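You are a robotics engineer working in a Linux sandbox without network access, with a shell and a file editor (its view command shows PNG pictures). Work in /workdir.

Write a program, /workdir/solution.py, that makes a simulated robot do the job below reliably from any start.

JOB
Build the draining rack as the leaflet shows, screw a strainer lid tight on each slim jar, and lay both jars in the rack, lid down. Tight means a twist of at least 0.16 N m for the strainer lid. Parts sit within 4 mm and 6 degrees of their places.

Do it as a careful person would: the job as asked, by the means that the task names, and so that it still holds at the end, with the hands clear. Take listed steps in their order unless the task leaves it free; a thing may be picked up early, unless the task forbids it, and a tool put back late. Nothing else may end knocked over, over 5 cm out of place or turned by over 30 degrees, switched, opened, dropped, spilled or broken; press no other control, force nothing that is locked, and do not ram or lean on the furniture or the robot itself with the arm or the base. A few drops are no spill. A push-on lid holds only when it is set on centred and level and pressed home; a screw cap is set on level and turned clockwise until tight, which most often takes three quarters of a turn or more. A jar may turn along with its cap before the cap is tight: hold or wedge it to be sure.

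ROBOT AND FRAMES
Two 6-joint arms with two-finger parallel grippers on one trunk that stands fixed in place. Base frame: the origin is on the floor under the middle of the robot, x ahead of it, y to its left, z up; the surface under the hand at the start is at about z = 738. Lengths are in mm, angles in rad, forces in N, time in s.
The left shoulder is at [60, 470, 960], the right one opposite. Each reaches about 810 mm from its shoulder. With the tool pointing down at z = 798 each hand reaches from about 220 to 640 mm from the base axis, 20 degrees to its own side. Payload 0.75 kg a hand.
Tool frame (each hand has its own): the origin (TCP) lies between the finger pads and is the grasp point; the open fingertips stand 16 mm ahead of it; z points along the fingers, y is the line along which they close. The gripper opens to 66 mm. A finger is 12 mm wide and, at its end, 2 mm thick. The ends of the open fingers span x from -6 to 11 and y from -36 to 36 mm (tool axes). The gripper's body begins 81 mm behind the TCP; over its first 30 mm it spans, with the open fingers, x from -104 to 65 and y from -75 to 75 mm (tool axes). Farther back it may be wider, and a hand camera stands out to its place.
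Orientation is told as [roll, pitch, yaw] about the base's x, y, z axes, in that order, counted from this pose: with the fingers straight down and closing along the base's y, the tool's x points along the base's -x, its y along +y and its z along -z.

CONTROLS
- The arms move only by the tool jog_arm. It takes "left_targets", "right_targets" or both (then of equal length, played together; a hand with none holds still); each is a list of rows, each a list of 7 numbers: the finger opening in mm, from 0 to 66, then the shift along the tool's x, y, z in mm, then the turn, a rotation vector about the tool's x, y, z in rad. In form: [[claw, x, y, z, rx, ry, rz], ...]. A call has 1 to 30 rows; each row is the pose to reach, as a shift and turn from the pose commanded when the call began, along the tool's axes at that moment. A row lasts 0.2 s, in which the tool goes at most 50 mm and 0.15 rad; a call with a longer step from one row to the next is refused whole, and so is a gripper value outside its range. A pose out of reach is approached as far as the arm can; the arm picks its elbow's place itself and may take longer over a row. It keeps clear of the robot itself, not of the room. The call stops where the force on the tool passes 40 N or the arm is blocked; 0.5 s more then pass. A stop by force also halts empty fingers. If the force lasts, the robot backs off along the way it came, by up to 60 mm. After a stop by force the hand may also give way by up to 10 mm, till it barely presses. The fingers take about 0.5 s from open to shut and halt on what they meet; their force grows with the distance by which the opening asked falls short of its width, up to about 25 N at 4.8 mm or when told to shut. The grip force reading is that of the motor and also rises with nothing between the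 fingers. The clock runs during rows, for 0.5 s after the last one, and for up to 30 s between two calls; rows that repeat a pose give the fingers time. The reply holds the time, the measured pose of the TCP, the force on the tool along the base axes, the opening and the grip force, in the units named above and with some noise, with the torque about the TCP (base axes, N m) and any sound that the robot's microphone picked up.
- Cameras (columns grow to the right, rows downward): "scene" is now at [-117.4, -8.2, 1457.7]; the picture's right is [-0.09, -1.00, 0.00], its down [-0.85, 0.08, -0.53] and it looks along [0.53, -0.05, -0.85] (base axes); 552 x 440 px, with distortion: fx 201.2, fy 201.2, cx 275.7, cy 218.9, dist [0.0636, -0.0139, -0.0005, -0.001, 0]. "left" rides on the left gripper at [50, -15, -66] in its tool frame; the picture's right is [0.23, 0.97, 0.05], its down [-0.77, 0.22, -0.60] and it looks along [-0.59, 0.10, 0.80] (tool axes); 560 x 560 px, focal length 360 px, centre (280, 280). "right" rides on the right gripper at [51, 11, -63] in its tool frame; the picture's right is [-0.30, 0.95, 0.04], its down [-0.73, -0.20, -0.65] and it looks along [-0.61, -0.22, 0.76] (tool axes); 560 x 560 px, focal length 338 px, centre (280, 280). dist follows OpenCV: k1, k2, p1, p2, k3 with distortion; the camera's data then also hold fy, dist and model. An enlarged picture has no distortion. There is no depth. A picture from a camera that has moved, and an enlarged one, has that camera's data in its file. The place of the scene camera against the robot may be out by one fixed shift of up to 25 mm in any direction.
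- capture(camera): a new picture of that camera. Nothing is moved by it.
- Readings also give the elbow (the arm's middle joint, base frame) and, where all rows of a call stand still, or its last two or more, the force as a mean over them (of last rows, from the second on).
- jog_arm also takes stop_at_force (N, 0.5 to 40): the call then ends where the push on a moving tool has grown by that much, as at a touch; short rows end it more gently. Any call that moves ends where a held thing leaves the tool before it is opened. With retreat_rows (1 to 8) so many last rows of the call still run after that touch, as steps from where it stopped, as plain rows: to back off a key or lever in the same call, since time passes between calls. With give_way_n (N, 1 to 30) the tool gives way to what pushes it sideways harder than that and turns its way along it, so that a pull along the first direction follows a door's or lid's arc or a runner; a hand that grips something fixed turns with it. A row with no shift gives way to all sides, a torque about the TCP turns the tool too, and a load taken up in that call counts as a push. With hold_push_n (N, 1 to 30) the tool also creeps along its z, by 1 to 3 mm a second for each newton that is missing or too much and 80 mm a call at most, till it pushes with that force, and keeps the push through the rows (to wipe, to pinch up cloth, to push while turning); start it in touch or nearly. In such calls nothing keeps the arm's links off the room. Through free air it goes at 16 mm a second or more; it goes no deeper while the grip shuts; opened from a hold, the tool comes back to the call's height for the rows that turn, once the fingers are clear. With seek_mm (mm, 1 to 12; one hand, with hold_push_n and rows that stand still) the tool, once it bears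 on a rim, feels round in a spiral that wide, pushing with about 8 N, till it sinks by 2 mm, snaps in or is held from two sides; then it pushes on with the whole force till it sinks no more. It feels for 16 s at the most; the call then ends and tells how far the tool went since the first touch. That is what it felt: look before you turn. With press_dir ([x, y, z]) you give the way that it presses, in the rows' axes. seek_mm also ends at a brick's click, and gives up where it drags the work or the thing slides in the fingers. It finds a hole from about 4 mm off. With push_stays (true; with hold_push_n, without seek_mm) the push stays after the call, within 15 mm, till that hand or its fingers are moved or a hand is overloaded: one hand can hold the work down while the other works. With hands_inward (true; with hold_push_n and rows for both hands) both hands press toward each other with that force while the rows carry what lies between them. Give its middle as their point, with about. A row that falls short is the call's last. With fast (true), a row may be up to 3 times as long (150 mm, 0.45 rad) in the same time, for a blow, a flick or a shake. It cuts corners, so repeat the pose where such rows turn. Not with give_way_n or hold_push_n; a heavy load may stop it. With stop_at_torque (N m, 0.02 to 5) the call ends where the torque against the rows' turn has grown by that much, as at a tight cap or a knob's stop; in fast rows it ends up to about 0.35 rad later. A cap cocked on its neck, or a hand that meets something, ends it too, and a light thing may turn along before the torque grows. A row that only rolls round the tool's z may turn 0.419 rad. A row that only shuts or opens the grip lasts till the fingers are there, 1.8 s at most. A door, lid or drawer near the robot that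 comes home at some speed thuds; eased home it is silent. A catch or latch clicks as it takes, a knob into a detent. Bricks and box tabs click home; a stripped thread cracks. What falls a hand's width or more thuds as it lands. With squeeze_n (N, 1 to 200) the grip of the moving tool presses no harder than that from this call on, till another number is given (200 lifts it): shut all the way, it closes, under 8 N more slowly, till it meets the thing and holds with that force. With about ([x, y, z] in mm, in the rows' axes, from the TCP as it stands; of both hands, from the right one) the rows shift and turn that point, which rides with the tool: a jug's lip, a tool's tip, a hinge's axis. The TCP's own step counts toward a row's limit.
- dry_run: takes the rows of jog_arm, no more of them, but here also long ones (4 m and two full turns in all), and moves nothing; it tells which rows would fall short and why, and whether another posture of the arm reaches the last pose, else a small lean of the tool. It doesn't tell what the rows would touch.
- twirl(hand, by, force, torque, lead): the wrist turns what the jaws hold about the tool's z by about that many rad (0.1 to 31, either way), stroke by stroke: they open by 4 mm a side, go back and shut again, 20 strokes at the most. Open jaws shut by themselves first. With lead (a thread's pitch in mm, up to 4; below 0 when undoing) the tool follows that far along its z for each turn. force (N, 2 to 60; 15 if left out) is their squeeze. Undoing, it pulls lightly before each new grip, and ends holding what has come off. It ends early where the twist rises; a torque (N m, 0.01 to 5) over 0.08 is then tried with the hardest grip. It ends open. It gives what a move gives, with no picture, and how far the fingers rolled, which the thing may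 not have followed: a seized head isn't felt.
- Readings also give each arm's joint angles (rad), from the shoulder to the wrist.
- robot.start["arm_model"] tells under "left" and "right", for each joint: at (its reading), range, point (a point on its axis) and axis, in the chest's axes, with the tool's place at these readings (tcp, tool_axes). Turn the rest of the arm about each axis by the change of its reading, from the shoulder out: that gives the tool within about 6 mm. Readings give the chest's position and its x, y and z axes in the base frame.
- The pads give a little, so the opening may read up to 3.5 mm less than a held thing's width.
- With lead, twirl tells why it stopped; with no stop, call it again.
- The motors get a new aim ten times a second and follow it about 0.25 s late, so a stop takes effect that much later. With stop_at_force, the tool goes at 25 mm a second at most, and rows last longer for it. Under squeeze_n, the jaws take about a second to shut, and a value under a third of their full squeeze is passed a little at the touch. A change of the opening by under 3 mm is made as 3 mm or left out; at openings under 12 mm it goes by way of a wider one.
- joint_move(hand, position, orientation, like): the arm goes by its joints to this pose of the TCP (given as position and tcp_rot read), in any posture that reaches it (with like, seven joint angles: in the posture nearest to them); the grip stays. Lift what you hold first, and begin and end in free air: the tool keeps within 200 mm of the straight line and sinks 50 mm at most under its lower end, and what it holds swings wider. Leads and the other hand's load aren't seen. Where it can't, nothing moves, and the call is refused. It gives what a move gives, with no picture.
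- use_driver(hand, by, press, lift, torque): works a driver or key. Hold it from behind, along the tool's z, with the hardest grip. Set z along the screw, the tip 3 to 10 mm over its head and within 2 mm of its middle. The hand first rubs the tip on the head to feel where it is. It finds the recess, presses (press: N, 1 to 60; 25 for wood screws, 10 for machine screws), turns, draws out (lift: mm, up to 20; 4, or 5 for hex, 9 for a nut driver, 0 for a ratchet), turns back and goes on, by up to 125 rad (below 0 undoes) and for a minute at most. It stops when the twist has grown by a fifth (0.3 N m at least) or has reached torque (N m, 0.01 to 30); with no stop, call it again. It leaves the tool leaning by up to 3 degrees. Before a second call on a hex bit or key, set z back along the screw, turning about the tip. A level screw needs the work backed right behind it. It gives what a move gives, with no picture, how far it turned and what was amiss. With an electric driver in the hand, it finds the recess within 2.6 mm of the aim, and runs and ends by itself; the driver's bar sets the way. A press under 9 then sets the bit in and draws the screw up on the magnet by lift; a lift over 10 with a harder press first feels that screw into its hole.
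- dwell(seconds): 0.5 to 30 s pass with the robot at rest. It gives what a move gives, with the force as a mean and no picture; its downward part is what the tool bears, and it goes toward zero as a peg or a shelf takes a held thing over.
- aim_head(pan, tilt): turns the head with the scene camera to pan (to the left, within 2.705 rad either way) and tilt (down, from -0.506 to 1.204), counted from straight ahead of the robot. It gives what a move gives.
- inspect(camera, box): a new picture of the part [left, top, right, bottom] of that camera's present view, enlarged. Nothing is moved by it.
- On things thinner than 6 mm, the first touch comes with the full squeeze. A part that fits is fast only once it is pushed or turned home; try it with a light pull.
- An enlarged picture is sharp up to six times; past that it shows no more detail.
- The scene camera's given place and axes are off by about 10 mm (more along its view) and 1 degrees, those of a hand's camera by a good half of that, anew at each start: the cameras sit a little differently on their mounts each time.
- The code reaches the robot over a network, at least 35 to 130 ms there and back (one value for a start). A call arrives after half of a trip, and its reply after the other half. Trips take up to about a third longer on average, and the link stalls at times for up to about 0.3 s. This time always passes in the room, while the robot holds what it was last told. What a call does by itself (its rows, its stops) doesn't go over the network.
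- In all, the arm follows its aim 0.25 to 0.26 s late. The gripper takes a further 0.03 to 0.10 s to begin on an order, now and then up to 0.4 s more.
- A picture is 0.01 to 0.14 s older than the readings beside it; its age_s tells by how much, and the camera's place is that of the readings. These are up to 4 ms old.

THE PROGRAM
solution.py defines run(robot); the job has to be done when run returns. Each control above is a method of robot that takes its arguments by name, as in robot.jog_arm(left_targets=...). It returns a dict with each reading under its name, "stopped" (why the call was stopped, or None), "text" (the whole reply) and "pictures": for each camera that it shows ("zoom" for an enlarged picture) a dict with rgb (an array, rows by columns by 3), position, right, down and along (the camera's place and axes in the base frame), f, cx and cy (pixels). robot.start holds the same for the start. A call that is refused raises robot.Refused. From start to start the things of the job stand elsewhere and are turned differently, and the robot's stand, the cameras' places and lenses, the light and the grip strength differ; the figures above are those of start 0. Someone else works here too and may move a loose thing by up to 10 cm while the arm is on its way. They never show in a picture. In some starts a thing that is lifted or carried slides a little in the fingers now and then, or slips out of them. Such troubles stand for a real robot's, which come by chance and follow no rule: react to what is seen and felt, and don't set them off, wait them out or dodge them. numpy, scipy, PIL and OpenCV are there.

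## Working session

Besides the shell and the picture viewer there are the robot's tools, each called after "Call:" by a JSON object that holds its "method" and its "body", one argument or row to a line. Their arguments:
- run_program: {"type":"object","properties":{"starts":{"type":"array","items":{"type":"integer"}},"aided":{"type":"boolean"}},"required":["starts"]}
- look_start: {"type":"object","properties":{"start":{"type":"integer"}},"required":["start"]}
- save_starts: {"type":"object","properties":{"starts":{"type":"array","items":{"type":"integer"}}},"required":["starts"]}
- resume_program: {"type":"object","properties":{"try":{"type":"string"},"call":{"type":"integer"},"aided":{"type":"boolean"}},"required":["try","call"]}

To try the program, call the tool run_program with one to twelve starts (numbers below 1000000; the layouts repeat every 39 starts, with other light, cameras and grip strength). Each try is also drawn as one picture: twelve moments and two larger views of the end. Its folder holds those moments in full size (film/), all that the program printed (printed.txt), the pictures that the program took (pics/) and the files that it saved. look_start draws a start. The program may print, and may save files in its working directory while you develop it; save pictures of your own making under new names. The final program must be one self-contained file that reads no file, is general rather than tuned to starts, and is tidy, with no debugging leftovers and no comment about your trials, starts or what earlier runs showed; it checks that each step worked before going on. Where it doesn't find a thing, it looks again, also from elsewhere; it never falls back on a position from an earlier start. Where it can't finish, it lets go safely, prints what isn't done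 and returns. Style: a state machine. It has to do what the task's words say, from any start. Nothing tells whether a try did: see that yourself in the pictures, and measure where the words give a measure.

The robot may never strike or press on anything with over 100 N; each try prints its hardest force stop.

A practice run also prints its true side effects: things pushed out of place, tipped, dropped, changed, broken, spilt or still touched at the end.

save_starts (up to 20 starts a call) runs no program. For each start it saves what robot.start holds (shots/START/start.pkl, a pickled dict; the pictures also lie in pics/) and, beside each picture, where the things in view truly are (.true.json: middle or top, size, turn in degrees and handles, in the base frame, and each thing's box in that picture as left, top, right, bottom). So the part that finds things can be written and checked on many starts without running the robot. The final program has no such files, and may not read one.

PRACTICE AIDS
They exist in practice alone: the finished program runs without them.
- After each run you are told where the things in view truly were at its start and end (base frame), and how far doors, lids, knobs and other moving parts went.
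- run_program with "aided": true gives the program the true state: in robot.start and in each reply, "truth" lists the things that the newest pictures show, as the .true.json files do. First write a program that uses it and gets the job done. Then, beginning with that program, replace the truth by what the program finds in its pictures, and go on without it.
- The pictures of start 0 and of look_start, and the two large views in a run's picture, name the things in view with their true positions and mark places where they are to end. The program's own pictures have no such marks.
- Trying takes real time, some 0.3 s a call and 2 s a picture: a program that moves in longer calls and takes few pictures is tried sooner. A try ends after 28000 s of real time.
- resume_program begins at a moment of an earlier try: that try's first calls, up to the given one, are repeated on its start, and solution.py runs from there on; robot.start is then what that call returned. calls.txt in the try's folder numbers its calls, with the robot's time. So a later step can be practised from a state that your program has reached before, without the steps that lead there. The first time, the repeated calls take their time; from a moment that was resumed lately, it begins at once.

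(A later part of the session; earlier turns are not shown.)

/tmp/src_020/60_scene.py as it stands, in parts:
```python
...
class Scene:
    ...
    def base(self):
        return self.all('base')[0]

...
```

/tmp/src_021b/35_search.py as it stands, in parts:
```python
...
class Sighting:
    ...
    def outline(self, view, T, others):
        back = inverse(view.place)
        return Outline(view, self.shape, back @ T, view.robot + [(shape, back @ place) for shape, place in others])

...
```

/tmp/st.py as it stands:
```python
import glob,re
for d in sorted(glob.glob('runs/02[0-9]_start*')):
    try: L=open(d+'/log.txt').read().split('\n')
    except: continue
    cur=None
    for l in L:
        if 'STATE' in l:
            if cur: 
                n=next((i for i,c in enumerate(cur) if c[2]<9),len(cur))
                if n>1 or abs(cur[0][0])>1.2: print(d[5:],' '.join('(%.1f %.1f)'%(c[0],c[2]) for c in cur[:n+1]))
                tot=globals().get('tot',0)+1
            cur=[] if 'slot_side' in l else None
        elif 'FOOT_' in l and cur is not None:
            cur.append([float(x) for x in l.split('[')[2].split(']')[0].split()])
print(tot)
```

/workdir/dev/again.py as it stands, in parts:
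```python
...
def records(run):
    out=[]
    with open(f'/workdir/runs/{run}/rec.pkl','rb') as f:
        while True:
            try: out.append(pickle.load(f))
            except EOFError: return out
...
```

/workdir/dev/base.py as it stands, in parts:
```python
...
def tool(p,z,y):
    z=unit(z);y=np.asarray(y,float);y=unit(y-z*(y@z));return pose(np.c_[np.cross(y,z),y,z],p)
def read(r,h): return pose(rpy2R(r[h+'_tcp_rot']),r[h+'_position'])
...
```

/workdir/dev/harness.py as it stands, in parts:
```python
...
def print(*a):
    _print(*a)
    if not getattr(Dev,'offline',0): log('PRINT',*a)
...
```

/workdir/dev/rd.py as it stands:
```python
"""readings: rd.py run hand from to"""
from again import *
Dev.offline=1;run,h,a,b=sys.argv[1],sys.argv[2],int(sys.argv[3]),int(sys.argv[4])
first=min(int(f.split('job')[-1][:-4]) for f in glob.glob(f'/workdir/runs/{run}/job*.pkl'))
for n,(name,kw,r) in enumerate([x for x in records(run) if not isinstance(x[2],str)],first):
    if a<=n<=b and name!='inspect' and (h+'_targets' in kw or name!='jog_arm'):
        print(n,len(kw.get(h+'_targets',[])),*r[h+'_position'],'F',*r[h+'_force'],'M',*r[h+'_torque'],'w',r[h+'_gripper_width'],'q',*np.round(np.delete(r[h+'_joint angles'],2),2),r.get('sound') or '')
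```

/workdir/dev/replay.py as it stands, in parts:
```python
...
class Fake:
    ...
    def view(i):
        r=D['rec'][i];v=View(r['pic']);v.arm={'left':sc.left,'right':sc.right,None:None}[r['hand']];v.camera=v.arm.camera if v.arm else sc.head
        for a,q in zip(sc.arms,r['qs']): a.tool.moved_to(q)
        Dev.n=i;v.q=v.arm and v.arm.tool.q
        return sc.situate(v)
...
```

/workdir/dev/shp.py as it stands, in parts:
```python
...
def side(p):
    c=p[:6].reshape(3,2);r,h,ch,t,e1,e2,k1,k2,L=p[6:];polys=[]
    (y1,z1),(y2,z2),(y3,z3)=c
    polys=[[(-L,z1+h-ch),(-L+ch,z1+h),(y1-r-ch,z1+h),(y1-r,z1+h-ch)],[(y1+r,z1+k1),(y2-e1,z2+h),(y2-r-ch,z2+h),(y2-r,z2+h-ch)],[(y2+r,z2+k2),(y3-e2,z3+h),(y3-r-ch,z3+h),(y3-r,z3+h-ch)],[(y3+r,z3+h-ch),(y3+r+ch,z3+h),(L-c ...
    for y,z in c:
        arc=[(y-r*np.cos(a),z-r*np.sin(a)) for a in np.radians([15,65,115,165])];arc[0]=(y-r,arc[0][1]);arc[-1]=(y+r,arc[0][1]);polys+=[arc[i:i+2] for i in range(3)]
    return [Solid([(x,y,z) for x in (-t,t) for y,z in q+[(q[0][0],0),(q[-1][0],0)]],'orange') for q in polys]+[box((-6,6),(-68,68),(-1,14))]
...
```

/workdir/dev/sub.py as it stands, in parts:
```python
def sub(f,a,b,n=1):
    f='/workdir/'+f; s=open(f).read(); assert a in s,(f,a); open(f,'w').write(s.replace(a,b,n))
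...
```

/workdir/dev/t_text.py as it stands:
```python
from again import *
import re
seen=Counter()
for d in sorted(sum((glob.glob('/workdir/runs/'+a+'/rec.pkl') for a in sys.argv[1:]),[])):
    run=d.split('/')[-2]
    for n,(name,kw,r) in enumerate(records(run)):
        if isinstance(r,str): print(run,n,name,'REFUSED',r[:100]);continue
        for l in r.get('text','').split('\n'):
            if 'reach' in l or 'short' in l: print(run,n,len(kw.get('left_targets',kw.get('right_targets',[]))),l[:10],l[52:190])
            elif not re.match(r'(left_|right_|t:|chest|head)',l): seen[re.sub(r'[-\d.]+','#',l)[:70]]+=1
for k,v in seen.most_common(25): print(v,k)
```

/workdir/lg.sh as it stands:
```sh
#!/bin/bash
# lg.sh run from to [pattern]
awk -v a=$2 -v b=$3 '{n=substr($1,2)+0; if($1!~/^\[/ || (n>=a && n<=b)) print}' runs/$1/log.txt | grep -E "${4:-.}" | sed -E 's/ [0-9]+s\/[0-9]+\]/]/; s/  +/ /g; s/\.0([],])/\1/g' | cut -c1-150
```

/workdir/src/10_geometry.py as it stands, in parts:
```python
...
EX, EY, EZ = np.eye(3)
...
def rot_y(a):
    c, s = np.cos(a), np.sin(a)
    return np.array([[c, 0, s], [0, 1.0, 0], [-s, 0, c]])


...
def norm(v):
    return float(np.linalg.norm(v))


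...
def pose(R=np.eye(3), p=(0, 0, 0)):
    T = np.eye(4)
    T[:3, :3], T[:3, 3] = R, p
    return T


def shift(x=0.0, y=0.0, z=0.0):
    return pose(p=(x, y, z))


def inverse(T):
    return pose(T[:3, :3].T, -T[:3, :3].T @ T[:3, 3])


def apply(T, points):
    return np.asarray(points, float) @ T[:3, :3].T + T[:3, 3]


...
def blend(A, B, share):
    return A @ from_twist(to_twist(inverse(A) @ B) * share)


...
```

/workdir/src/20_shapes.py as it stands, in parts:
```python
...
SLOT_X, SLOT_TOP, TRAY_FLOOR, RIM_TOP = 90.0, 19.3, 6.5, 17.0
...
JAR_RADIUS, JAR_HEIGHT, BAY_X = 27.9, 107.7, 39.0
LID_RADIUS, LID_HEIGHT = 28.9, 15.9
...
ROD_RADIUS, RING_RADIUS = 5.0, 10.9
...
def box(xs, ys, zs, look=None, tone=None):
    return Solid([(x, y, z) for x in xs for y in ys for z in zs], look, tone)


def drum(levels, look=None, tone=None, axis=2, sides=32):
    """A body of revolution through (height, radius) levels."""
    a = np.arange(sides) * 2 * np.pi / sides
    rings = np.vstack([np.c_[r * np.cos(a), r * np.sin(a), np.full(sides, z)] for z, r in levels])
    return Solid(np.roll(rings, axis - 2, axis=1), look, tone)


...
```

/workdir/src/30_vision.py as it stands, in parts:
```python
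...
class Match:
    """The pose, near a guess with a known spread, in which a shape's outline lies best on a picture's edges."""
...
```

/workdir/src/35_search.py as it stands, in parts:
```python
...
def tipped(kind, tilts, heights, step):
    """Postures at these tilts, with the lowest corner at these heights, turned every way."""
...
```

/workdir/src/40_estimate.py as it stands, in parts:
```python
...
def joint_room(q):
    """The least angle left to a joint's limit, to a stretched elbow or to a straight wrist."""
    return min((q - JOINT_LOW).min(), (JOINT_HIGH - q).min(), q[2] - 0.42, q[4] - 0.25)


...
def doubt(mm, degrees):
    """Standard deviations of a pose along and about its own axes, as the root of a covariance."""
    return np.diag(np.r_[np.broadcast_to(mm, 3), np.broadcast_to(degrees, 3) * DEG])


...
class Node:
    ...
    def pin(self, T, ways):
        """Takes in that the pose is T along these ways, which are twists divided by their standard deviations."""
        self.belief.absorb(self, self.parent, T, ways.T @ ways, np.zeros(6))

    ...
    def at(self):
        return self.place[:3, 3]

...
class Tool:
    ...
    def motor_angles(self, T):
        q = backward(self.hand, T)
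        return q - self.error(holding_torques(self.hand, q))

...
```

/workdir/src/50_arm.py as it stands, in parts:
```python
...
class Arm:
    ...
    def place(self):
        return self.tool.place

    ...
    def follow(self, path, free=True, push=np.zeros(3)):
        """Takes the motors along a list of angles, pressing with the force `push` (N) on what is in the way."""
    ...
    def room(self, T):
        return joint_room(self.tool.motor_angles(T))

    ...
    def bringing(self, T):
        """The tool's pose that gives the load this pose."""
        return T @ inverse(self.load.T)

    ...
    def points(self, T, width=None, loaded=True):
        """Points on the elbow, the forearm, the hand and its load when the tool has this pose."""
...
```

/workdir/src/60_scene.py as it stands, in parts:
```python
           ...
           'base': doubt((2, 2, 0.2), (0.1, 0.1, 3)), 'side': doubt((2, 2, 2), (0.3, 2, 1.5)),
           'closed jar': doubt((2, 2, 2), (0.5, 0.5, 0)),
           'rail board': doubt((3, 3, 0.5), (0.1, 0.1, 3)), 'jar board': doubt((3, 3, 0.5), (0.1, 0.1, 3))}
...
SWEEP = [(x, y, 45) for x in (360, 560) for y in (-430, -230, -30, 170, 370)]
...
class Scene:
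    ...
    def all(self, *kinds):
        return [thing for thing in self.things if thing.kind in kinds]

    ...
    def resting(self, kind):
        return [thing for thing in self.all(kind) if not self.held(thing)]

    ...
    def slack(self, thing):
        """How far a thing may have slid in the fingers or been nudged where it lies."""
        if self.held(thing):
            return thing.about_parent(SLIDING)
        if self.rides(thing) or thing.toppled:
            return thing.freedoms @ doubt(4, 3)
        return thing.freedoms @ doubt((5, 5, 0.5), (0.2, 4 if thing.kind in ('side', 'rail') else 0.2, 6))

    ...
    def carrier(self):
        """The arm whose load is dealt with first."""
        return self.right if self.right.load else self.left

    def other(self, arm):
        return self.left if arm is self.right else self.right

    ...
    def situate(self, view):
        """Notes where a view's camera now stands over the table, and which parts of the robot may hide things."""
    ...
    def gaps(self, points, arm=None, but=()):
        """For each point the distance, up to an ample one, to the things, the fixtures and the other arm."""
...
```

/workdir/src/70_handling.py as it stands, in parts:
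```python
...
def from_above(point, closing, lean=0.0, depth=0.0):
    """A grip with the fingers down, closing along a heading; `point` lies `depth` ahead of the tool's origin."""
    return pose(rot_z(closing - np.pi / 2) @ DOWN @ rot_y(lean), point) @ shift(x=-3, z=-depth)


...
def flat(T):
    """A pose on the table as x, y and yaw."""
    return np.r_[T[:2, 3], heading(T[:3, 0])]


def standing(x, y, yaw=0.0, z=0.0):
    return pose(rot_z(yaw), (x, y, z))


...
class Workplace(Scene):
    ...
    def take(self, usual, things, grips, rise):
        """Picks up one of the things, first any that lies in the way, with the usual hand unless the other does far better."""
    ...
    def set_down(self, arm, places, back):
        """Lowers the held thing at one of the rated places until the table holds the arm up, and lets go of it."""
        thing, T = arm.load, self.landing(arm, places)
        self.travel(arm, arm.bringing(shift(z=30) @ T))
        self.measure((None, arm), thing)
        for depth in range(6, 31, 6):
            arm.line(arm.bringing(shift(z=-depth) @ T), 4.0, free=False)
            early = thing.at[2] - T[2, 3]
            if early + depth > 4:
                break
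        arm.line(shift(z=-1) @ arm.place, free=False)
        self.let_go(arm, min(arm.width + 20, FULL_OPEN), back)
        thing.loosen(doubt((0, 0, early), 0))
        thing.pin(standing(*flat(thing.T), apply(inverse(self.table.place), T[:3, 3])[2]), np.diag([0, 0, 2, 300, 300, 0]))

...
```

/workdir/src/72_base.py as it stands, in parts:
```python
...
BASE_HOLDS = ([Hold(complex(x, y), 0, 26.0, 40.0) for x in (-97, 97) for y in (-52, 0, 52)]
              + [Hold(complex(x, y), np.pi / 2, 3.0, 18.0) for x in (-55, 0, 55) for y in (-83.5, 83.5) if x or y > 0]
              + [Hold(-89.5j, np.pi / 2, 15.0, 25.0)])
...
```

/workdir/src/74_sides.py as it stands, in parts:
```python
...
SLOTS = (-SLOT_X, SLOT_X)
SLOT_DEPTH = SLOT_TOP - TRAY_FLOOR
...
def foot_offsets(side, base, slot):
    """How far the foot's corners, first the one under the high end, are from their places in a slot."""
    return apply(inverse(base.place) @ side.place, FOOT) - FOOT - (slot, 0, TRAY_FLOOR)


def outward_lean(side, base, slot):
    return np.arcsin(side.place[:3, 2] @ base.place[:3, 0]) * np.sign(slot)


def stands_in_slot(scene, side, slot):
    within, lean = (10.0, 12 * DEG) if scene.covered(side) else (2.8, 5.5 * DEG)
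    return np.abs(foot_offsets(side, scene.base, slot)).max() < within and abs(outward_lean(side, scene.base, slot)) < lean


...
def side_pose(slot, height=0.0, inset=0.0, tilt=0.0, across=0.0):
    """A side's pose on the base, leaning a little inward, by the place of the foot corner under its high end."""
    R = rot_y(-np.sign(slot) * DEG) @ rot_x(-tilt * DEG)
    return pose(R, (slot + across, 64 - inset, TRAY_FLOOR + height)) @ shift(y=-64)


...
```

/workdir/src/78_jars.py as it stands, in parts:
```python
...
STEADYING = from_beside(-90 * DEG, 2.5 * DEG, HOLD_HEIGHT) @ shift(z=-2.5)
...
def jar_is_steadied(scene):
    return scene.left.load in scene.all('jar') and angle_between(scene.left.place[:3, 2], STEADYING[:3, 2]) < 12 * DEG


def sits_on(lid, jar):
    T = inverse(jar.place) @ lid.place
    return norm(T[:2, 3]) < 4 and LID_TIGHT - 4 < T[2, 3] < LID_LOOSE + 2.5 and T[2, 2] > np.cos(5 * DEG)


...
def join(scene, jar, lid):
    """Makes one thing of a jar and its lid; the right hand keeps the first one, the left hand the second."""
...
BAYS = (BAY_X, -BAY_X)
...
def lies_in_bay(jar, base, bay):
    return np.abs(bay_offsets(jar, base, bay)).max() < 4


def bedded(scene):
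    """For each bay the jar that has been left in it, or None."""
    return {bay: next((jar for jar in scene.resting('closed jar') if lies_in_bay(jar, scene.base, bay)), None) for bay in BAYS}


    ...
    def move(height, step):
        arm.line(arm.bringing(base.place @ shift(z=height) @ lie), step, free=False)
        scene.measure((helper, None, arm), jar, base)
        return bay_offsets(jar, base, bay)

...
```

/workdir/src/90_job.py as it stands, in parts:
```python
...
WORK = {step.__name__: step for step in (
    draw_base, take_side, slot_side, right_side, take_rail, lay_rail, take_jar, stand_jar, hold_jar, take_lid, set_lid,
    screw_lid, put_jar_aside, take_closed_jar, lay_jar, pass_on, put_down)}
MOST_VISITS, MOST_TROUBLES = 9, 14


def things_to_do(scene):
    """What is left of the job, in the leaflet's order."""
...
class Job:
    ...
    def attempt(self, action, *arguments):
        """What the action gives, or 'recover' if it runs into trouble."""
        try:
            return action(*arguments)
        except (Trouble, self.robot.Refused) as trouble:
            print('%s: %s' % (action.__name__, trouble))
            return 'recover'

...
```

```bash
cd /workdir && n=$(grep -m1 "PRINT put_down" runs/036_start128/log.txt | tr -d '[' | cut -d' ' -f1); ./lg.sh 036_start128 $((n-25)) $((n+20)) 'STATE|PRINT|SLID|SHIFT|REFUT|UNSURE|LOST|carried|GRIP|MOVED' | cut -c1-150; ./py dev/rd.py 036_start128 right $((n-8)) $((n+14)); n=$(grep -m1 "PRINT lay_jar" runs/036_start125/log.txt | tr -d '[' | cut -d' ' -f1); ./lg.sh 036_start125 $((n-40)) $((n+35)) 'STATE|PRINT|SLID|SHIFT|REFUT|UNSURE|LOST|carried jar|GRIP|MOVED|BAY' | cut -c1-150;  ./py dev/t_text.py '036*' | grep -v "allow\|times"
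```

```text
[372] STATE check
[375] STATE take_lid
[376] GRIP right lid [ 511. -130. 16.] [ 2. 2. 18.] z [ 0. 0. -1.] w 58 m -0.0
[390] carried lid [508, -129, 749] -> [509, -129, 781] -107.0 0
[391] STATE put_down
[393] carried lid [509, -129, 781] -> [298, -440, 797] -107.0 0
[396] PRINT put_down: stopped in row 5 (right hand): the force on the tool passed its limit at 50 N (the readings are from after the stop); the comman
[396] STATE recover
[400] STATE check
[401] carried lid [298, -440, 797] -> [296, -439, 764] -105.0 0
[403] STATE put_down
[405] carried lid [296, -439, 764] -> [296, -440, 775] -106.0 0
[410] STATE check
[411] MOVED lid [296, -440, 775] -> [296, -440, 741] -105.0 0
[413] STATE take_jar
[413] GRIP right jar [ 604. -211. 61.] [ 0. 0. 58.] z [ 0.3 0.1 -0.9] w 56 m -0.0
388 3 512.1 -129.3 761.8 F -1.6 -1.2 1.4 M -0.12 0.05 0.01 w 56.3 q 0.64 1.01 0.93 0.02 1.2 0.04 
389 11 512.0 -128.9 793.8 F 0.2 0.6 -4.1 M 0.08 -0.1 -0.04 w 56.3 q 0.64 0.96 0.92 0.03 1.26 0.05 
392 22 299.4 -438.4 808.3 F 0.1 -0.3 2.1 M 0.01 0.0 -0.01 w 56.3 q 0.12 0.05 2.5 0.02 0.59 -0.47 
395 21 299.4 -439.2 749.7 F -7.5 0.3 23.9 M -0.05 0.27 -0.16 w 56.2 q 0.12 0.28 2.51 0.03 0.35 -0.46 
396 8 299.7 -438.3 749.5 F -1.3 0.2 10.2 M 0.28 0.18 0.05 w 56.2 q 0.12 0.28 2.51 0.02 0.35 -0.48 
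397 0 299.6 -438.3 749.5 F -1.3 -0.7 9.7 M 0.27 0.22 0.06 w 56.2 q 0.12 0.28 2.51 0.02 0.35 -0.48 
398 10 297.6 -437.8 772.4 F 1.7 1.1 -4.0 M 0.01 -0.05 0.03 w 56.2 q 0.12 0.19 2.52 0.03 0.45 -0.48 
399 0 298.1 -437.9 772.4 F 2.3 -0.3 -1.5 M 0.04 0.08 -0.04 w 56.2 q 0.12 0.19 2.52 0.03 0.45 -0.48 
400 0 298.1 -438.0 772.4 F 0.8 -0.5 -0.4 M -0.03 0.09 -0.04 w 56.2 q 0.12 0.19 2.52 0.03 0.45 -0.48 
404 5 298.1 -438.4 782.9 F -0.8 -0.6 -5.0 M 0.06 -0.15 -0.07 w 56.2 q 0.12 0.14 2.51 0.02 0.49 -0.46 
407 15 298.6 -438.7 749.4 F -10.8 -1.9 37.6 M 0.8 0.83 0.14 w 56.2 q 0.12 0.28 2.51 0.02 0.36 -0.48 
408 3 298.5 -438.7 749.5 F -4.9 -1.1 20.0 M 0.54 0.31 0.02 w 56.2 q 0.12 0.28 2.51 0.02 0.36 -0.48 
409 3 300.2 -440.9 749.8 F -4.5 -3.6 13.7 M 0.36 0.17 0.07 w 65.5 q 0.12 0.28 2.51 0.02 0.36 -0.48 
410 12 299.4 -438.7 818.9 F -0.4 -0.2 -4.6 M 0.01 -0.18 -0.05 w 66.1 q 0.12 0.02 2.48 0.02 0.66 -0.48 
[752] STATE check
[755] STATE take_closed_jar
[756] GRIP right closed jar [ 372. -229. 56.] [ 2. -2. 77.] z [-0.3 1. -0. ] w 56 m -1.2
[769] carried jar [371, -232, 802] -> [371, -232, 816] -138.0 0
[770] STATE lay_jar
[775] carried jar [371, -232, 816] -> [287, -89, 902] 90.0 120
[776] SLID closed jar [-8.9 19.2 -1.9 14. 5.9 -0. ]
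[779] carried jar [287, -89, 902] -> [294, -88, 868] 83.0 134
[780] BAY_OFFSETS [ -0.93 12.39 -12.92 -0.3 13.73 -12.93]
[783] carried jar [294, -88, 868] -> [294, -89, 858] 83.0 134
[784] BAY_OFFSETS [-1.67 5.54 -6.61 -1.67 6.3 -6.62]
[787] carried jar [294, -89, 858] -> [295, -86, 854] 83.0 134
[788] BAY_OFFSETS [ 0.47 3.88 -2.46 0.93 4.88 -2.47]
[788] PRINT lay_jar: the jar does not go down into its bay
[788] STATE recover
[791] STATE check
[792] carried jar [295, -86, 854] -> [296, -83, 874] 82.0 133
[794] STATE lay_jar
[799] carried jar [296, -83, 874] -> [294, -87, 883] 79.0 134
[803] carried jar [294, -87, 883] -> [294, -87, 869] 78.0 135
[804] BAY_OFFSETS [ -0.05 13.53 -13.47 -0.07 13.73 -13.47]
[807] carried jar [294, -87, 869] -> [295, -87, 858] 78.0 134
[808] BAY_OFFSETS [ 0.19 5.95 -5.45 0.44 6.63 -5.45]
[811] carried jar [295, -87, 858] -> [294, -87, 850] 78.0 135
[812] BAY_OFFSETS [ 0.04 -0.23 -0.1 0.02 0.29 -0.1 ]
[817] STATE check
[820] STATE finish
177 stops so far: #, the hardest at # N
12 taken
1 stopped in row # (right hand): the force on the tool passed its limit 
```

```bash
cd /workdir && cat > /tmp/e.py <<'E'
from sub import sub, between
f='src/70_handling.py'
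sub(f,"range(6, 31, 6)","range(2, 30, 3)")
sub(f,"if early + depth > 4:","if early + depth > 3.5 or arm.reply[arm.hand + '_force'][2] > 10:")
E
./py /tmp/e.py; cat > dev/t_force.py <<'E'
"""largest force readings per state"""
from again import *
import re
out=[]
for d in sorted(sum((glob.glob('/workdir/runs/'+a+'/rec.pkl') for a in sys.argv[1:]),[])):
    run=d.split('/')[-2]
    st={int(l[1:].split()[0]):l.split()[-1] for l in open(d[:-7]+'log.txt') if 'STATE' in l};s=None
    first=min(st)
    for n,(name,kw,r) in enumerate([x for x in records(run) if not isinstance(x[2],str)],first):
        for h in ('left','right'):
            if h+'_targets' in kw: out.append((norm(r[h+'_force']),run,n,s,h,r[h+'_force']))
        s=st.get(n,s)
for s in set(o[3] for o in out):
    L=sorted([o for o in out if o[3]==s],reverse=True)[:3];print(s,*['| %.0f %s:%d %s'%(o[0],o[1][-3:],o[2],o[4][0]) for o in L])
E
./py dev/t_force.py '036*'; sed -i "s/02\[0-9\]/036/" /tmp/st.py; python3 /tmp/st.py; grep -h "MOVED rail board\|MOVED jar board" runs/036*/log.txt; grep -c "SLID" runs/036*/log.txt | tr '\n' ' '
```

```text
set_lid | 15 118:591 r | 14 127:456 r | 14 117:565 r
hold_jar | 10 124:388 l | 9 121:582 l | 9 126:534 l
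put_down | 39 128:407 r | 25 128:395 r | 21 128:408 r
slot_side | 16 128:160 r | 15 128:156 r | 14 117:167 r
screw_lid | 16 126:483 r | 16 127:630 r | 16 118:510 r
take_side | 13 125:251 r | 12 125:259 r | 11 125:248 r
lay_jar | 14 125:796 r | 13 124:610 l | 13 127:650 l
take_jar | 10 128:544 r | 9 125:495 r | 9 123:470 r
stand_jar | 16 124:369 r | 15 121:395 r | 15 119:353 r
take_rail | 16 120:322 l | 13 125:449 l | 13 124:317 l
search | 10 121:540 r | 9 128:48 r | 9 128:46 r
finish | 5 118:721 r | 5 118:719 l | 5 124:661 l
lay_rail | 14 125:387 l | 14 119:234 l | 14 126:262 l
take_closed_jar | 9 119:624 r | 9 121:702 r | 8 123:617 r
survey | 15 120:18 l | 14 123:33 r | 14 120:14 l
take_lid | 11 128:384 r | 10 127:440 r | 10 128:377 r
draw_base | 16 123:63 r | 16 120:102 r | 15 122:131 r
recover | 9 118:412 l | 8 121:531 l | 7 121:530 l
put_jar_aside | 19 120:483 r | 19 124:469 r | 17 126:495 r
036_start118 (1.1 16.2) (-1.1 15.1) (-1.9 15.4) (-0.3 4.3)
036_start118 (0.2 16.9) (2.9 12.9) (1.5 19.1) (-0.8 16.3) (-0.5 5.9)
036_start119 (-2.3 14.2) (-0.4 16.5) (0.1 4.8)
036_start120 (1.3 16.8) (-1.2 15.9) (-1.1 15.8) (0.5 5.2)
036_start127 (-0.9 16.5) (-1.6 15.6) (0.1 16.2) (-0.2 3.9)
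036_start127 (-1.3 14.2) (1.8 17.0) (1.0 18.1) (0.1 3.4)
036_start128 (1.1 16.4) (1.7 16.4) (0.6 15.8) (1.9 12.9) (2.1 13.4) (2.0 16.2) (-0.5 15.2) (0.6 4.4)
24
[332 454s/631] MOVED rail board [551.0, 244.0, 753.0] -> [554.0, 244.0, 753.0] -92.0 0
[258 375s/523] MOVED rail board [550.0, 273.0, 761.0] -> [562.0, 270.0, 761.0] -92.0 0
[346 448s/663] MOVED rail board [532.0, 322.0, 747.0] -> [529.0, 322.0, 747.0] -88.0 0
runs/036_start117/log.txt:1 runs/036_start118/log.txt:0 runs/036_start119/log.txt:1 runs/036_start120/log.txt:0 runs/036_start121/log.txt:2 runs/036_start122/log.txt:0 runs/036_start123/log.txt:0 runs/036_start124/log.txt:0 runs/036_start125/log.txt:1 runs/036_start126/log.txt:0 runs/036_start127/log.txt:2 runs/036_start128/log.txt:2 
```

```bash
cd /workdir && ./build.sh && cat > dev/lint.py <<'E'
import ast,re,collections
src=open('/workdir/solution.py').read();t=ast.parse(src)
words=collections.Counter(re.findall(r'[A-Za-z_]\w*',re.sub(r'""".*?"""|#.*?\n','',src,flags=re.S)))
defs=set()
for n in ast.walk(t):
    if isinstance(n,(ast.FunctionDef,ast.ClassDef)): defs.add(n.name)
    if isinstance(n,ast.Name) and isinstance(n.ctx,ast.Store): defs.add(n.id)
    if isinstance(n,ast.Attribute) and isinstance(n.ctx,ast.Store): defs.add(n.attr)
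    if isinstance(n,ast.alias): defs.add(n.asname or n.name)
print('once:',[d for d in defs if words[d]<2])
for f in ast.walk(t):
    if isinstance(f,ast.FunctionDef):
        st={n.id for n in ast.walk(f) if isinstance(n,ast.Name) and isinstance(n.ctx,ast.Store)}|{a.arg for a in f.args.args}
        ld={n.id for n in ast.walk(f) if isinstance(n,ast.Name) and isinstance(n.ctx,ast.Load)}
        if st-ld-{'_','self'}: print(f.name,st-ld-{'_','self'})
L=src.split('\n');print(len(L),'lines; >120:',sum(len(l)>120 for l in L),'>130:',sum(len(l)>130 for l in L))
for i,l in enumerate(L):
    if len(l)>130: print(i+1,len(l),l.strip()[:60])
E
python3 dev/lint.py; sed -n 1,87p src/20_shapes.py; sed -n 109,126p src/20_shapes.py
```

```text
once: ['__len__']
top_grips {'place'}
rail_grips {'arm', 'scene'}
standing_grips {'scene'}
turning_grips {'scene'}
laying_grips {'scene'}
2500 lines; >120: 40 >130: 4
1743 135 grips = list(product(scene.arms, [hold for hold in BASE_HOLD
2021 134 reach = min(400 * (scene.left.room(T @ STEADYING) - 0.01), 8
2130 133 """Lowers the lid gently onto the neck; if it lands on the r
2398 131 for things, stands in ((scene.all('base'), ((0, 52), (-0.7, 
# ---------------------------------------------------------------- shapes of the parts (mm)

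COLOUR_AXES = {'green': (-0.6, 1.0, -0.4), 'mesh': (0.6, -1.0, 0.4), 'orange': (1.2, -0.4, -0.8),
               'wood': (0.7, 0.3, -1.0), 'steel': (-0.6, 0.0, 1.1), 'glass': (-2.6, 1.2, -0.4),
               'core': (-0.5, 2.2, -1.0)}

SLOT_X, SLOT_TOP, TRAY_FLOOR, RIM_TOP = 90.0, 19.3, 6.5, 17.0
NOTCHES = ((-41.9, 40.1), (11.3, 57.5), (46.7, 92.8))
NOTCH_RADIUS, BOARD_TOP = 5.6, 8.0
JAR_RADIUS, JAR_HEIGHT, BAY_X = 27.9, 107.7, 39.0
LID_RADIUS, LID_HEIGHT = 28.9, 15.9
LID_LOOSE, LID_TIGHT = 101.5, 96.1  # heights of the lid's open end over the jar's bottom
ROD_RADIUS, RING_RADIUS = 5.0, 10.9


class Solid:
    """A convex piece. `look` names the feature map that shows its outline; `tone` is what it blends with."""

    def __init__(self, corners, look=None, tone=None):
        self.corners = np.asarray(corners, float)
        self.planes = np.unique(np.round(ConvexHull(self.corners).equations, 5), axis=0)
        self.centre = (self.corners.min(axis=0) + self.corners.max(axis=0)) / 2
        self.radius = np.linalg.norm(self.corners - self.centre, axis=1).max()
        self.look, self.tone = look, tone or look

    def gaps(self, T, points):
        """About how far points lie outside the piece when it has the pose T."""
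        return (apply(inverse(T), points) @ self.planes[:, :3].T + self.planes[:, 3]).max(axis=-1)


def moved(shape, T):
    return [Solid(apply(T, solid.corners), solid.look, solid.tone) for solid in shape]


def cloud(shape, spacing):
    """Points strewn over the surface of a shape."""
    points = []
    for solid in shape:
        for a, b, c in solid.corners[ConvexHull(solid.corners).simplices]:
            n = int(max(norm(a - b), norm(b - c), norm(c - a)) / spacing) + 1
            points += [a + ((b - a) * i + (c - a) * j) / n for i in range(n + 1) for j in range(n + 1 - i)]
    points = np.vstack([solid.corners for solid in shape] + [points])
    return points[np.unique(np.round(points / spacing), axis=0, return_index=True)[1]]


def box(xs, ys, zs, look=None, tone=None):
    return Solid([(x, y, z) for x in xs for y in ys for z in zs], look, tone)


def drum(levels, look=None, tone=None, axis=2, sides=32):
    """A body of revolution through (height, radius) levels."""
    a = np.arange(sides) * 2 * np.pi / sides
    rings = np.vstack([np.c_[r * np.cos(a), r * np.sin(a), np.full(sides, z)] for z, r in levels])
    return Solid(np.roll(rings, axis - 2, axis=1), look, tone)


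def base_shape():
    """Origin on the table midway between the slots, which run along y; the green tab is toward -y."""
    shape = []
    for x in (-SLOT_X, SLOT_X):
        for s in (-1, 1):
            for xs, ys in (((x + 3 * s, x + 5.8 * s), (-67.3, 67.3)), ((x - 5.8, x + 5.8), (64.5 * s, 67.3 * s))):
                shape += [box(xs, ys, (TRAY_FLOOR, SLOT_TOP), 'dark'), box(xs, ys, (SLOT_TOP, SLOT_TOP + 0.02), 'sheen')]
    for s in (-1, 1):
        shape += [box((107 * s, 110 * s), (-85, 85), (0, RIM_TOP)), box((-110, 110), (82 * s, 85 * s), (0, RIM_TOP))]
    return shape + [box((-30, 30), (-97, -84.9), (13.2, RIM_TOP), 'green'),
                    box((-110, 110), (-85, 85), (0, TRAY_FLOOR - 2))]


def side_shape():
    """Origin in the middle of the foot edge; y runs toward the high end."""
    (y1, z1), (y2, z2), (y3, z3) = NOTCHES
    r, ear, cut = NOTCH_RADIUS, 10.0, 2.8
    tops = [[(-64, z1 + ear - cut), (cut - 64, z1 + ear), (y1 - r - cut, z1 + ear), (y1 - r, z1 + ear - cut)],
            [(y1 + r, z1 + 7.2), (y2 - 13.2, z2 + ear), (y2 - r - cut, z2 + ear), (y2 - r, z2 + ear - cut)],
            [(y2 + r, z2 + 6.9), (y3 - 13.3, z3 + ear), (y3 - r - cut, z3 + ear), (y3 - r, z3 + ear - cut)],
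            [(y3 + r, z3 + ear - cut), (y3 + r + cut, z3 + ear), (64 - cut, z3 + ear), (64, z3 + ear - cut)]]
    for y, z in NOTCHES:
        arc = [(y - r, z - 1.5), (y - 2.4, z - 5.2), (y + 2.4, z - 5.2), (y + r, z - 1.5)]
        tops += [arc[i:i + 2] for i in range(3)]
    return [Solid([(x, y, z) for x in (-2.5, 2.5) for y, z in top + [(top[0][0], 0), (top[-1][0], 0)]], 'orange')
            for top in tops]


def rail_shape():
    """Origin in the middle; x runs along the rod."""
    rings = [(x, RING_RADIUS) for x in (-61.5, -16.5, 16.5, 61.5)] + [(-98.5, 7.9), (98.5, 7.9)]
def jar_board_shape():
    holders = [box((x - 6, x + 6), (-68, 68), (BOARD_TOP, 22), tone='wood') for x in (70, 115)]
    return [box((-132.5, 132.5), (-85, 85), (0, BOARD_TOP), 'wood')] + holders


def rail_board_shape():
    bars = [box((x - 4, x + 4), (-70, 70), (BOARD_TOP, 22), tone='wood') for x in (-85, 85)]
    return [box((-117.5, 117.5), (-85, 85), (0, BOARD_TOP), 'wood')] + bars


def finger_shape(side):
    """One finger in tool axes, its tip's inner face at y = 0."""
    def wedge(levels, look):
        return Solid([(x, side * y, z) for z, xs, ys in levels for x in xs for y in ys], look, 'dark')
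    return [wedge([(16, (-1.2, 8.7), (0, 1.6)), (-30, (-17.7, 17.8), (4.5, 22.2))], 'dark'),
            wedge([(-27, (-18.5, 18.5), (3, 23)), (-49, (-30, 30), (4, 29)), (-64, (-30, 30), (4, 29))], None),
            wedge([(-64, (-23, 23), (0, 29)), (-81, (-23, 23), (0, 29))], None)]
```

```bash
cd /workdir && awk 'length>120{print FILENAME":"FNR": "$0}' src/*.py | sed 's/^src.//'
```

```text
20_shapes.py:63:                 shape += [box(xs, ys, (TRAY_FLOOR, SLOT_TOP), 'dark'), box(xs, ys, (SLOT_TOP, SLOT_TOP + 0.02), 'sheen')]
20_shapes.py:89:         drum([(x - 3, r - 0.8), (x - 2.2, r), (x + 2.2, r), (x + 3, r - 0.8)], 'dark', axis=0, sides=20) for x, r in rings]
20_shapes.py:132: WIDTHS = {'side': 5.0, 'rail': 2 * ROD_RADIUS, 'jar': 2 * JAR_RADIUS, 'lid': 2 * LID_RADIUS, 'closed jar': 2 * JAR_RADIUS}
30_vision.py:122:         keep = np.sort(np.unique(np.round(np.c_[pixels / spacing, normals, looks == 'sheen']), axis=0, return_index=True)[1])
30_vision.py:132:             aside = distances * np.sin(np.clip(np.arccos(np.clip(centres @ middle / distances, -1, 1)) - spread, 0, np.pi / 2))
35_search.py:23:           'lid': tipped('lid', range(0, 181, 18), (4, 50, 100), 30), 'jar': tipped('jar', (0, 12, 75, 90, 105), [4], 10),
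35_search.py:102:             seen = np.float32(inverse(view.place) @ trials)[:, :3] @ np.float32(np.c_[outline.points, np.ones(len(outline))].T)
50_arm.py:172:         thing.pin(shift(y=-apply(thing.T, pinched)[1]) @ thing.T, np.r_[closing, np.cross(pinched, closing)][None] / 0.4)
60_scene.py:6: RESTING = {'lid': doubt((2, 2, 4), (0.7, 0.7, 0)), 'jar': doubt((2, 2, 4), (0.2, 0.2, 0)), 'rail': doubt((2, 2, 5), (0, 2, 3)),
60_scene.py:150:         screens = self.situate(view).robot + [(other.shape, back @ other.place) for other in self.things if other is not thing]
60_scene.py:267:         """How far the arms may go to either side: a wall may stand right beside the robot or a little beyond the boards."""
60_scene.py:297:             if joint_room(q) < 0.07 * margin or np.abs(q - before).max() > 1.5 or self.room(arm, T, width, but) < 4 * margin:
70_handling.py:59:             rooms = np.minimum(self.gaps(points, arm, but), points[..., 2] - self.table.at[2]).min(axis=1).clip(max=enough)
70_handling.py:79:         """Picks up one of the things, first any that lies in the way, with the usual hand unless the other does far better."""
70_handling.py:81:         options = [(score + 8 * (arm is usual), arm, *rest) for free, thing in product(self.arms, things) if not free.load
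70_handling.py:135:         thing.pin(standing(*flat(thing.T), apply(inverse(self.table.place), T[:3, 3])[2]), np.diag([0, 0, 2, 300, 300, 0]))
72_base.py:80:     grips = list(product(scene.arms, [hold for hold in BASE_HOLDS if all(abs(side.T[0, 3] - hold.point.real) > 60 for side in sides)]))
72_base.py:86:             poses = [base.place @ grip @ shift(z=-55)] + [scene.table.place @ standing(*place) @ grip for place in route]
72_base.py:109:         arm.follow([arm.tool.motor_angles(blend(A, B, share)) for A, B in zip(poses, poses[1:]) for share in (0.33, 0.67, 1)],
74_sides.py:3: SIDE_TOPS = ((25, 80), (32, 95), (0, 67), (38, 102), (-20, 57), (57, 102), (-54, 50))  # points of the top edge, best first
74_sides.py:21:     return np.abs(foot_offsets(side, scene.base, slot)).max() < within and abs(outward_lean(side, scene.base, slot)) < lean
74_sides.py:26:     return {slot: next((side for side in scene.resting('side') if stands_in_slot(scene, side, slot)), None) for slot in SLOTS}
74_sides.py:68:         T = pose(rot_y(face * np.pi / 2), (0, (wall + end) / 2, z + 4.5)) @ from_above((0, 0, 0), roll * np.pi / 2, lean, depth)
74_sides.py:82:         arm.line(arm.bringing(base.place @ side_pose(slot, *place)), 3.0, free=False, push=base.place[:3, :3] @ (0, along, -down))
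74_sides.py:105:         if move(1.5, 1, 7, along=along)[0, 1] > -2.4 - along / 4 and move(1, 0.5, 3.5, along=along)[1, 2] < SLOT_DEPTH - 1.5:
76_rails.py:51:             options.append((min(scene.room(arm, T), 5) + 20 * min(arm.room(T), 0.25) - 10 * T[2, 2] + 0.2 * T[1, 0], lie))
78_jars.py:23:     """By how many mm a jar could stand off this place and still be held by the left hand while the right one turns over it."""
78_jars.py:24:     reach = min(400 * (scene.left.room(T @ STEADYING) - 0.01), 80 * (scene.right.room(T @ from_above((0, 0, 150), np.pi / 2)) + 0.08))
78_jars.py:37:     """Grips all round a thing's axis, at the pitches for which there are merits; a hand best points away from its shoulder."""
78_jars.py:86:     return jar_is_steadied(scene) and scene.right.load in scene.all('lid') and sits_on(scene.right.load, scene.left.load)
78_jars.py:91:     return [lid for lid, jar in product(scene.all('lid'), jars) if norm(lid.middle - apply(jar.place, JAR_HEIGHT * EZ)) < 30]
78_jars.py:128:     """How far a round load's axis is from that about which the wrist turns; beyond a right angle it is held from below."""
78_jars.py:133:     """Lowers the lid gently onto the neck; if it lands on the rim, it is slid to the middle or tried anew toward its raised side."""
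78_jars.py:231:     return {bay: next((jar for jar in scene.resting('closed jar') if lies_in_bay(jar, scene.base, bay)), None) for bay in BAYS}
78_jars.py:254:     scene.take(scene.right, [jar for jar in scene.all('closed jar') if jar not in bedded(scene).values()], closed_jar_grips, 15)
90_job.py:59:             for things, stands in ((scene.all('base'), ((0, 52), (-0.7, 44), (0.7, 58))), (own, ((1.7, 65), (0, 62), (-1.7, 65)))):
90_job.py:75:         """Looks for what is missing where it should be and all over the table; it may also turn out to lie under something."""
90_job.py:82:         hints = [apply(board.place, (92, 0, 0)) for board in scene.all('jar board')] + [apply(scene.table.place, SWEEP[0])]
90_job.py:107:         return {'base': 'draw_base', 'sides': 'take_side', 'rails': 'take_rail', 'jars': 'take_closed_jar'}.get(part, 'finish')
90_job.py:152:         return self.attempt(WORK[state], self.scene) or ('decide' if any(arm.load for arm in self.scene.arms) else 'check')
```

```bash
cd /workdir && cat > /tmp/e.py <<'E'
from sub import sub
def line(f,start,new):
    f='src/'+f;L=open(f).read().split('\n');i=[k for k,l in enumerate(L) if l.strip().startswith(start)]
    i=[k for k in i if len(L[k])>120]
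    assert len(i)==1,(f,start,i)
    pad=L[i[0]][:len(L[i[0]])-len(L[i[0]].lstrip())]
    L[i[0]]='\n'.join(pad+x for x in new.split('\n'));open(f,'w').write('\n'.join(L))
f='20_shapes.py'
line(f,"shape += [box(xs","shape += [box(xs, ys, (TRAY_FLOOR, SLOT_TOP), 'dark'),\n          box(xs, ys, (SLOT_TOP, SLOT_TOP + 0.02), 'sheen')]")
line(f,"drum([(x - 3","drum([(x - 3, r - 0.8), (x - 2.2, r), (x + 2.2, r), (x + 3, r - 0.8)], 'dark', axis=0, sides=20)\nfor x, r in rings]")
line(f,"WIDTHS","WIDTHS = {'side': 5.0, 'rail': 2 * ROD_RADIUS, 'lid': 2 * LID_RADIUS, 'jar': 2 * JAR_RADIUS}")
f='30_vision.py'
line(f,"keep = np.sort","cells = np.round(np.c_[pixels / spacing, normals, looks == 'sheen'])\nkeep = np.sort(np.unique(cells, axis=0, return_index=True)[1])")
line(f,"aside = distances","angles = np.arccos(np.clip(centres @ middle / distances, -1, 1))\naside = distances * np.sin(np.clip(angles - spread, 0, np.pi / 2))")
f='35_search.py'
line(f,"'lid': tipped","'lid': tipped('lid', range(0, 181, 18), (4, 50, 100), 30),\n'jar': tipped('jar', (0, 12, 75, 90, 105), [4], 10),")
line(f,"seen = np.float32","points = np.float32(np.c_[outline.points, np.ones(len(outline))])\nseen = np.float32(inverse(view.place) @ trials)[:, :3] @ points.T")
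line('50_arm.py',"thing.pin","centred = shift(y=-apply(thing.T, pinched)[1]) @ thing.T\nthing.pin(centred, np.r_[closing, np.cross(pinched, closing)][None] / 0.4)")
f='60_scene.py'
sub('src/'+f,"""(0.2, 0.2, 0)), 'rail': doubt((2, 2, 5), (0, 2, 3)),
""","""(0.2, 0.2, 0)),
""")
sub('src/'+f,"           'closed jar': doubt((2, 2, 2), (0.5, 0.5, 0)),","           'rail': doubt((2, 2, 5), (0, 2, 3)), 'closed jar': doubt((2, 2, 2), (0.5, 0.5, 0)),")
sub('src/'+f,"""        screens = self.situate(view).robot + [(other.shape, back @ other.place) for other in self.things if other is not thing]
        return Match(view, thing.shape, guess, spread + slack @ slack.T, screens)""","""        others = [(other.shape, back @ other.place) for other in self.things if other is not thing]
        return Match(view, thing.shape, guess, spread + slack @ slack.T, self.situate(view).robot + others)""")
line(f,'"""How far the arms','"""How far the arms may go to either side: a wall may stand beside the robot or a little beyond the boards."""')
line(f,"if joint_room(q)","awkward = joint_room(q) < 0.07 * margin or np.abs(q - before).max() > 1.5\nif awkward or self.room(arm, T, width, but) < 4 * margin:")
f='70_handling.py'
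line(f,"rooms = np.minimum","heights = points[..., 2] - self.table.at[2]\nrooms = np.minimum(self.gaps(points, arm, but), heights).min(axis=1).clip(max=enough)")
line(f,'"""Picks up','"""Picks up one of the things, first any in the way, with the usual hand unless the other does far better."""')
sub('src/'+f,"""        options = [(score + 8 * (arm is usual), arm, *rest) for free, thing in product(self.arms, things) if not free.load
""","""        options = [(score + 8 * (arm is usual), arm, *rest)
                   for free, thing in product(self.arms, things) if not free.load
""")
line(f,"thing.pin","height = apply(inverse(self.table.place), T[:3, 3])[2]\nthing.pin(standing(*flat(thing.T), height), np.diag([0, 0, 2, 300, 300, 0]))")
f='72_base.py'
line(f,"grips = list","holds = [hold for hold in BASE_HOLDS if all(abs(side.T[0, 3] - hold.point.real) > 60 for side in sides)]\ngrips = list(product(scene.arms, holds))")
line(f,"poses = [base.place","poses = [base.place @ grip @ shift(z=-55)]\nposes += [scene.table.place @ standing(*place) @ grip for place in route]")
sub('src/'+f,"""        arm.follow([arm.tool.motor_angles(blend(A, B, share)) for A, B in zip(poses, poses[1:]) for share in (0.33, 0.67, 1)],
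                   free=False)""","""        steps = [blend(A, B, share) for A, B in zip(poses, poses[1:]) for share in (0.33, 0.67, 1)]
        arm.follow([arm.tool.motor_angles(T) for T in steps], free=False)""")
f='74_sides.py'
line(f,"SIDE_TOPS","SIDE_TOPS = ((25, 80), (32, 95), (0, 67), (38, 102), (-20, 57), (57, 102), (-54, 50))  # on the top edge, best first")
line(f,"return np.abs(foot","seated = np.abs(foot_offsets(side, scene.base, slot)).max() < within\nreturn seated and abs(outward_lean(side, scene.base, slot)) < lean")
line(f,"return {slot","sides = scene.resting('side')\nreturn {slot: next((side for side in sides if stands_in_slot(scene, side, slot)), None) for slot in SLOTS}")
line(f,"T = pose(rot_y(face","ear = pose(rot_y(face * np.pi / 2), (0, (wall + end) / 2, z + 4.5))\nT = ear @ from_above((0, 0, 0), roll * np.pi / 2, lean, depth)")
line(f,"arm.line(arm.bringing","push = base.place[:3, :3] @ (0, along, -down)\narm.line(arm.bringing(base.place @ side_pose(slot, *place)), 3.0, free=False, push=push)")
line(f,"if move(1.5","at_end = move(1.5, 1, 7, along=along)[0, 1] > -2.4 - along / 4\nif at_end and move(1, 0.5, 3.5, along=along)[1, 2] < SLOT_DEPTH - 1.5:")
line('76_rails.py',"options.append","merit = min(scene.room(arm, T), 5) + 20 * min(arm.room(T), 0.25) - 10 * T[2, 2] + 0.2 * T[1, 0]\noptions.append((merit, lie))")
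f='78_jars.py'
line(f,'"""By how many','"""By how many mm a jar could stand off this place and still be held by the left hand and closed by the right."""')
line(f,"reach = min(400","turning = T @ from_above((0, 0, 150), np.pi / 2)\nreach = min(400 * (scene.left.room(T @ STEADYING) - 0.01), 80 * (scene.right.room(turning) + 0.08))")
line(f,'"""Grips all round','"""Grips all round a thing\'s axis, at the pitches that have merits; a hand best points away from its shoulder."""')
line(f,"return jar_is_steadied","lid, jar = scene.right.load, scene.left.load\nreturn jar_is_steadied(scene) and lid in scene.all('lid') and sits_on(lid, jar)")
line(f,"return [lid for lid, jar","mouths = [apply(jar.place, JAR_HEIGHT * EZ) for jar in jars]\nreturn [lid for lid, mouth in product(scene.all('lid'), mouths) if norm(lid.middle - mouth) < 30]")
line(f,'"""How far a round','"""How far a round load\'s axis is from the wrist\'s; beyond a right angle it is held from below."""')
line(f,'"""Lowers the lid','"""Lowers the lid onto the neck; if it lands on the rim, it is slid to the middle or aimed at its raised side."""')
line(f,"return {bay","jars = scene.resting('closed jar')\nreturn {bay: next((jar for jar in jars if lies_in_bay(jar, scene.base, bay)), None) for bay in BAYS}")
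line(f,"scene.take(scene.right, [jar","jars = [jar for jar in scene.all('closed jar') if jar not in bedded(scene).values()]\nscene.take(scene.right, jars, closed_jar_grips, 15)")
f='90_job.py'
line(f,"for things, stands","for things, stands in ((scene.all('base'), BASE_STANDS), (own, BOARD_STANDS)):")
sub('src/'+f,"MOST_VISITS, MOST_TROUBLES = 9, 14\n","MOST_VISITS, MOST_TROUBLES = 9, 14\nBASE_STANDS, BOARD_STANDS = ((0, 52), (-0.7, 44), (0.7, 58)), ((1.7, 65), (0, 62), (-1.7, 65))\nOPENING_STEPS = {'base': 'draw_base', 'sides': 'take_side', 'rails': 'take_rail', 'jars': 'take_closed_jar'}\n")
line(f,'"""Looks for what','"""Looks for what is missing where it should be and all over the table; it may also lie under something."""')
line(f,"hints = ","hints = [apply(board.place, (92, 0, 0)) for board in scene.all('jar board')]\nhints.append(apply(scene.table.place, SWEEP[0]))")
line(f,"return {'base'","return OPENING_STEPS.get(part, 'finish')")
line(f,"return self.attempt(WORK","failed = self.attempt(WORK[state], self.scene)\nreturn failed or ('decide' if self.scene.carrier.load else 'check')")
E
./py /tmp/e.py && ./build.sh && python3 dev/lint.py; grep -n "WIDTHS\[" src/* | grep -v "'side'\|'rail'\|'lid'"; awk 'length>120{print FILENAME":"FNR": "$0}' src/*.py; (time ./py dev/again.py 036_start119 0 400) 2>&1 | tail -5
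```

```text
once: ['__len__']
top_grips {'place'}
rail_grips {'scene', 'arm'}
standing_grips {'scene'}
turning_grips {'scene'}
laying_grips {'scene'}
2528 lines; >120: 0 >130: 0
src/78_jars.py:43:        yield Grip(T, WIDTHS[kind], FULL_OPEN, back, merit - aside)
src/78_jars.py:70:    grip = Grip(inverse(jar.place) @ upright(jar) @ STEADYING, WIDTHS['jar'], FULL_OPEN, 55)
tape ends 400 inspect

real	1m14.054s
user	1m42.026s
sys	0m0.894s
```

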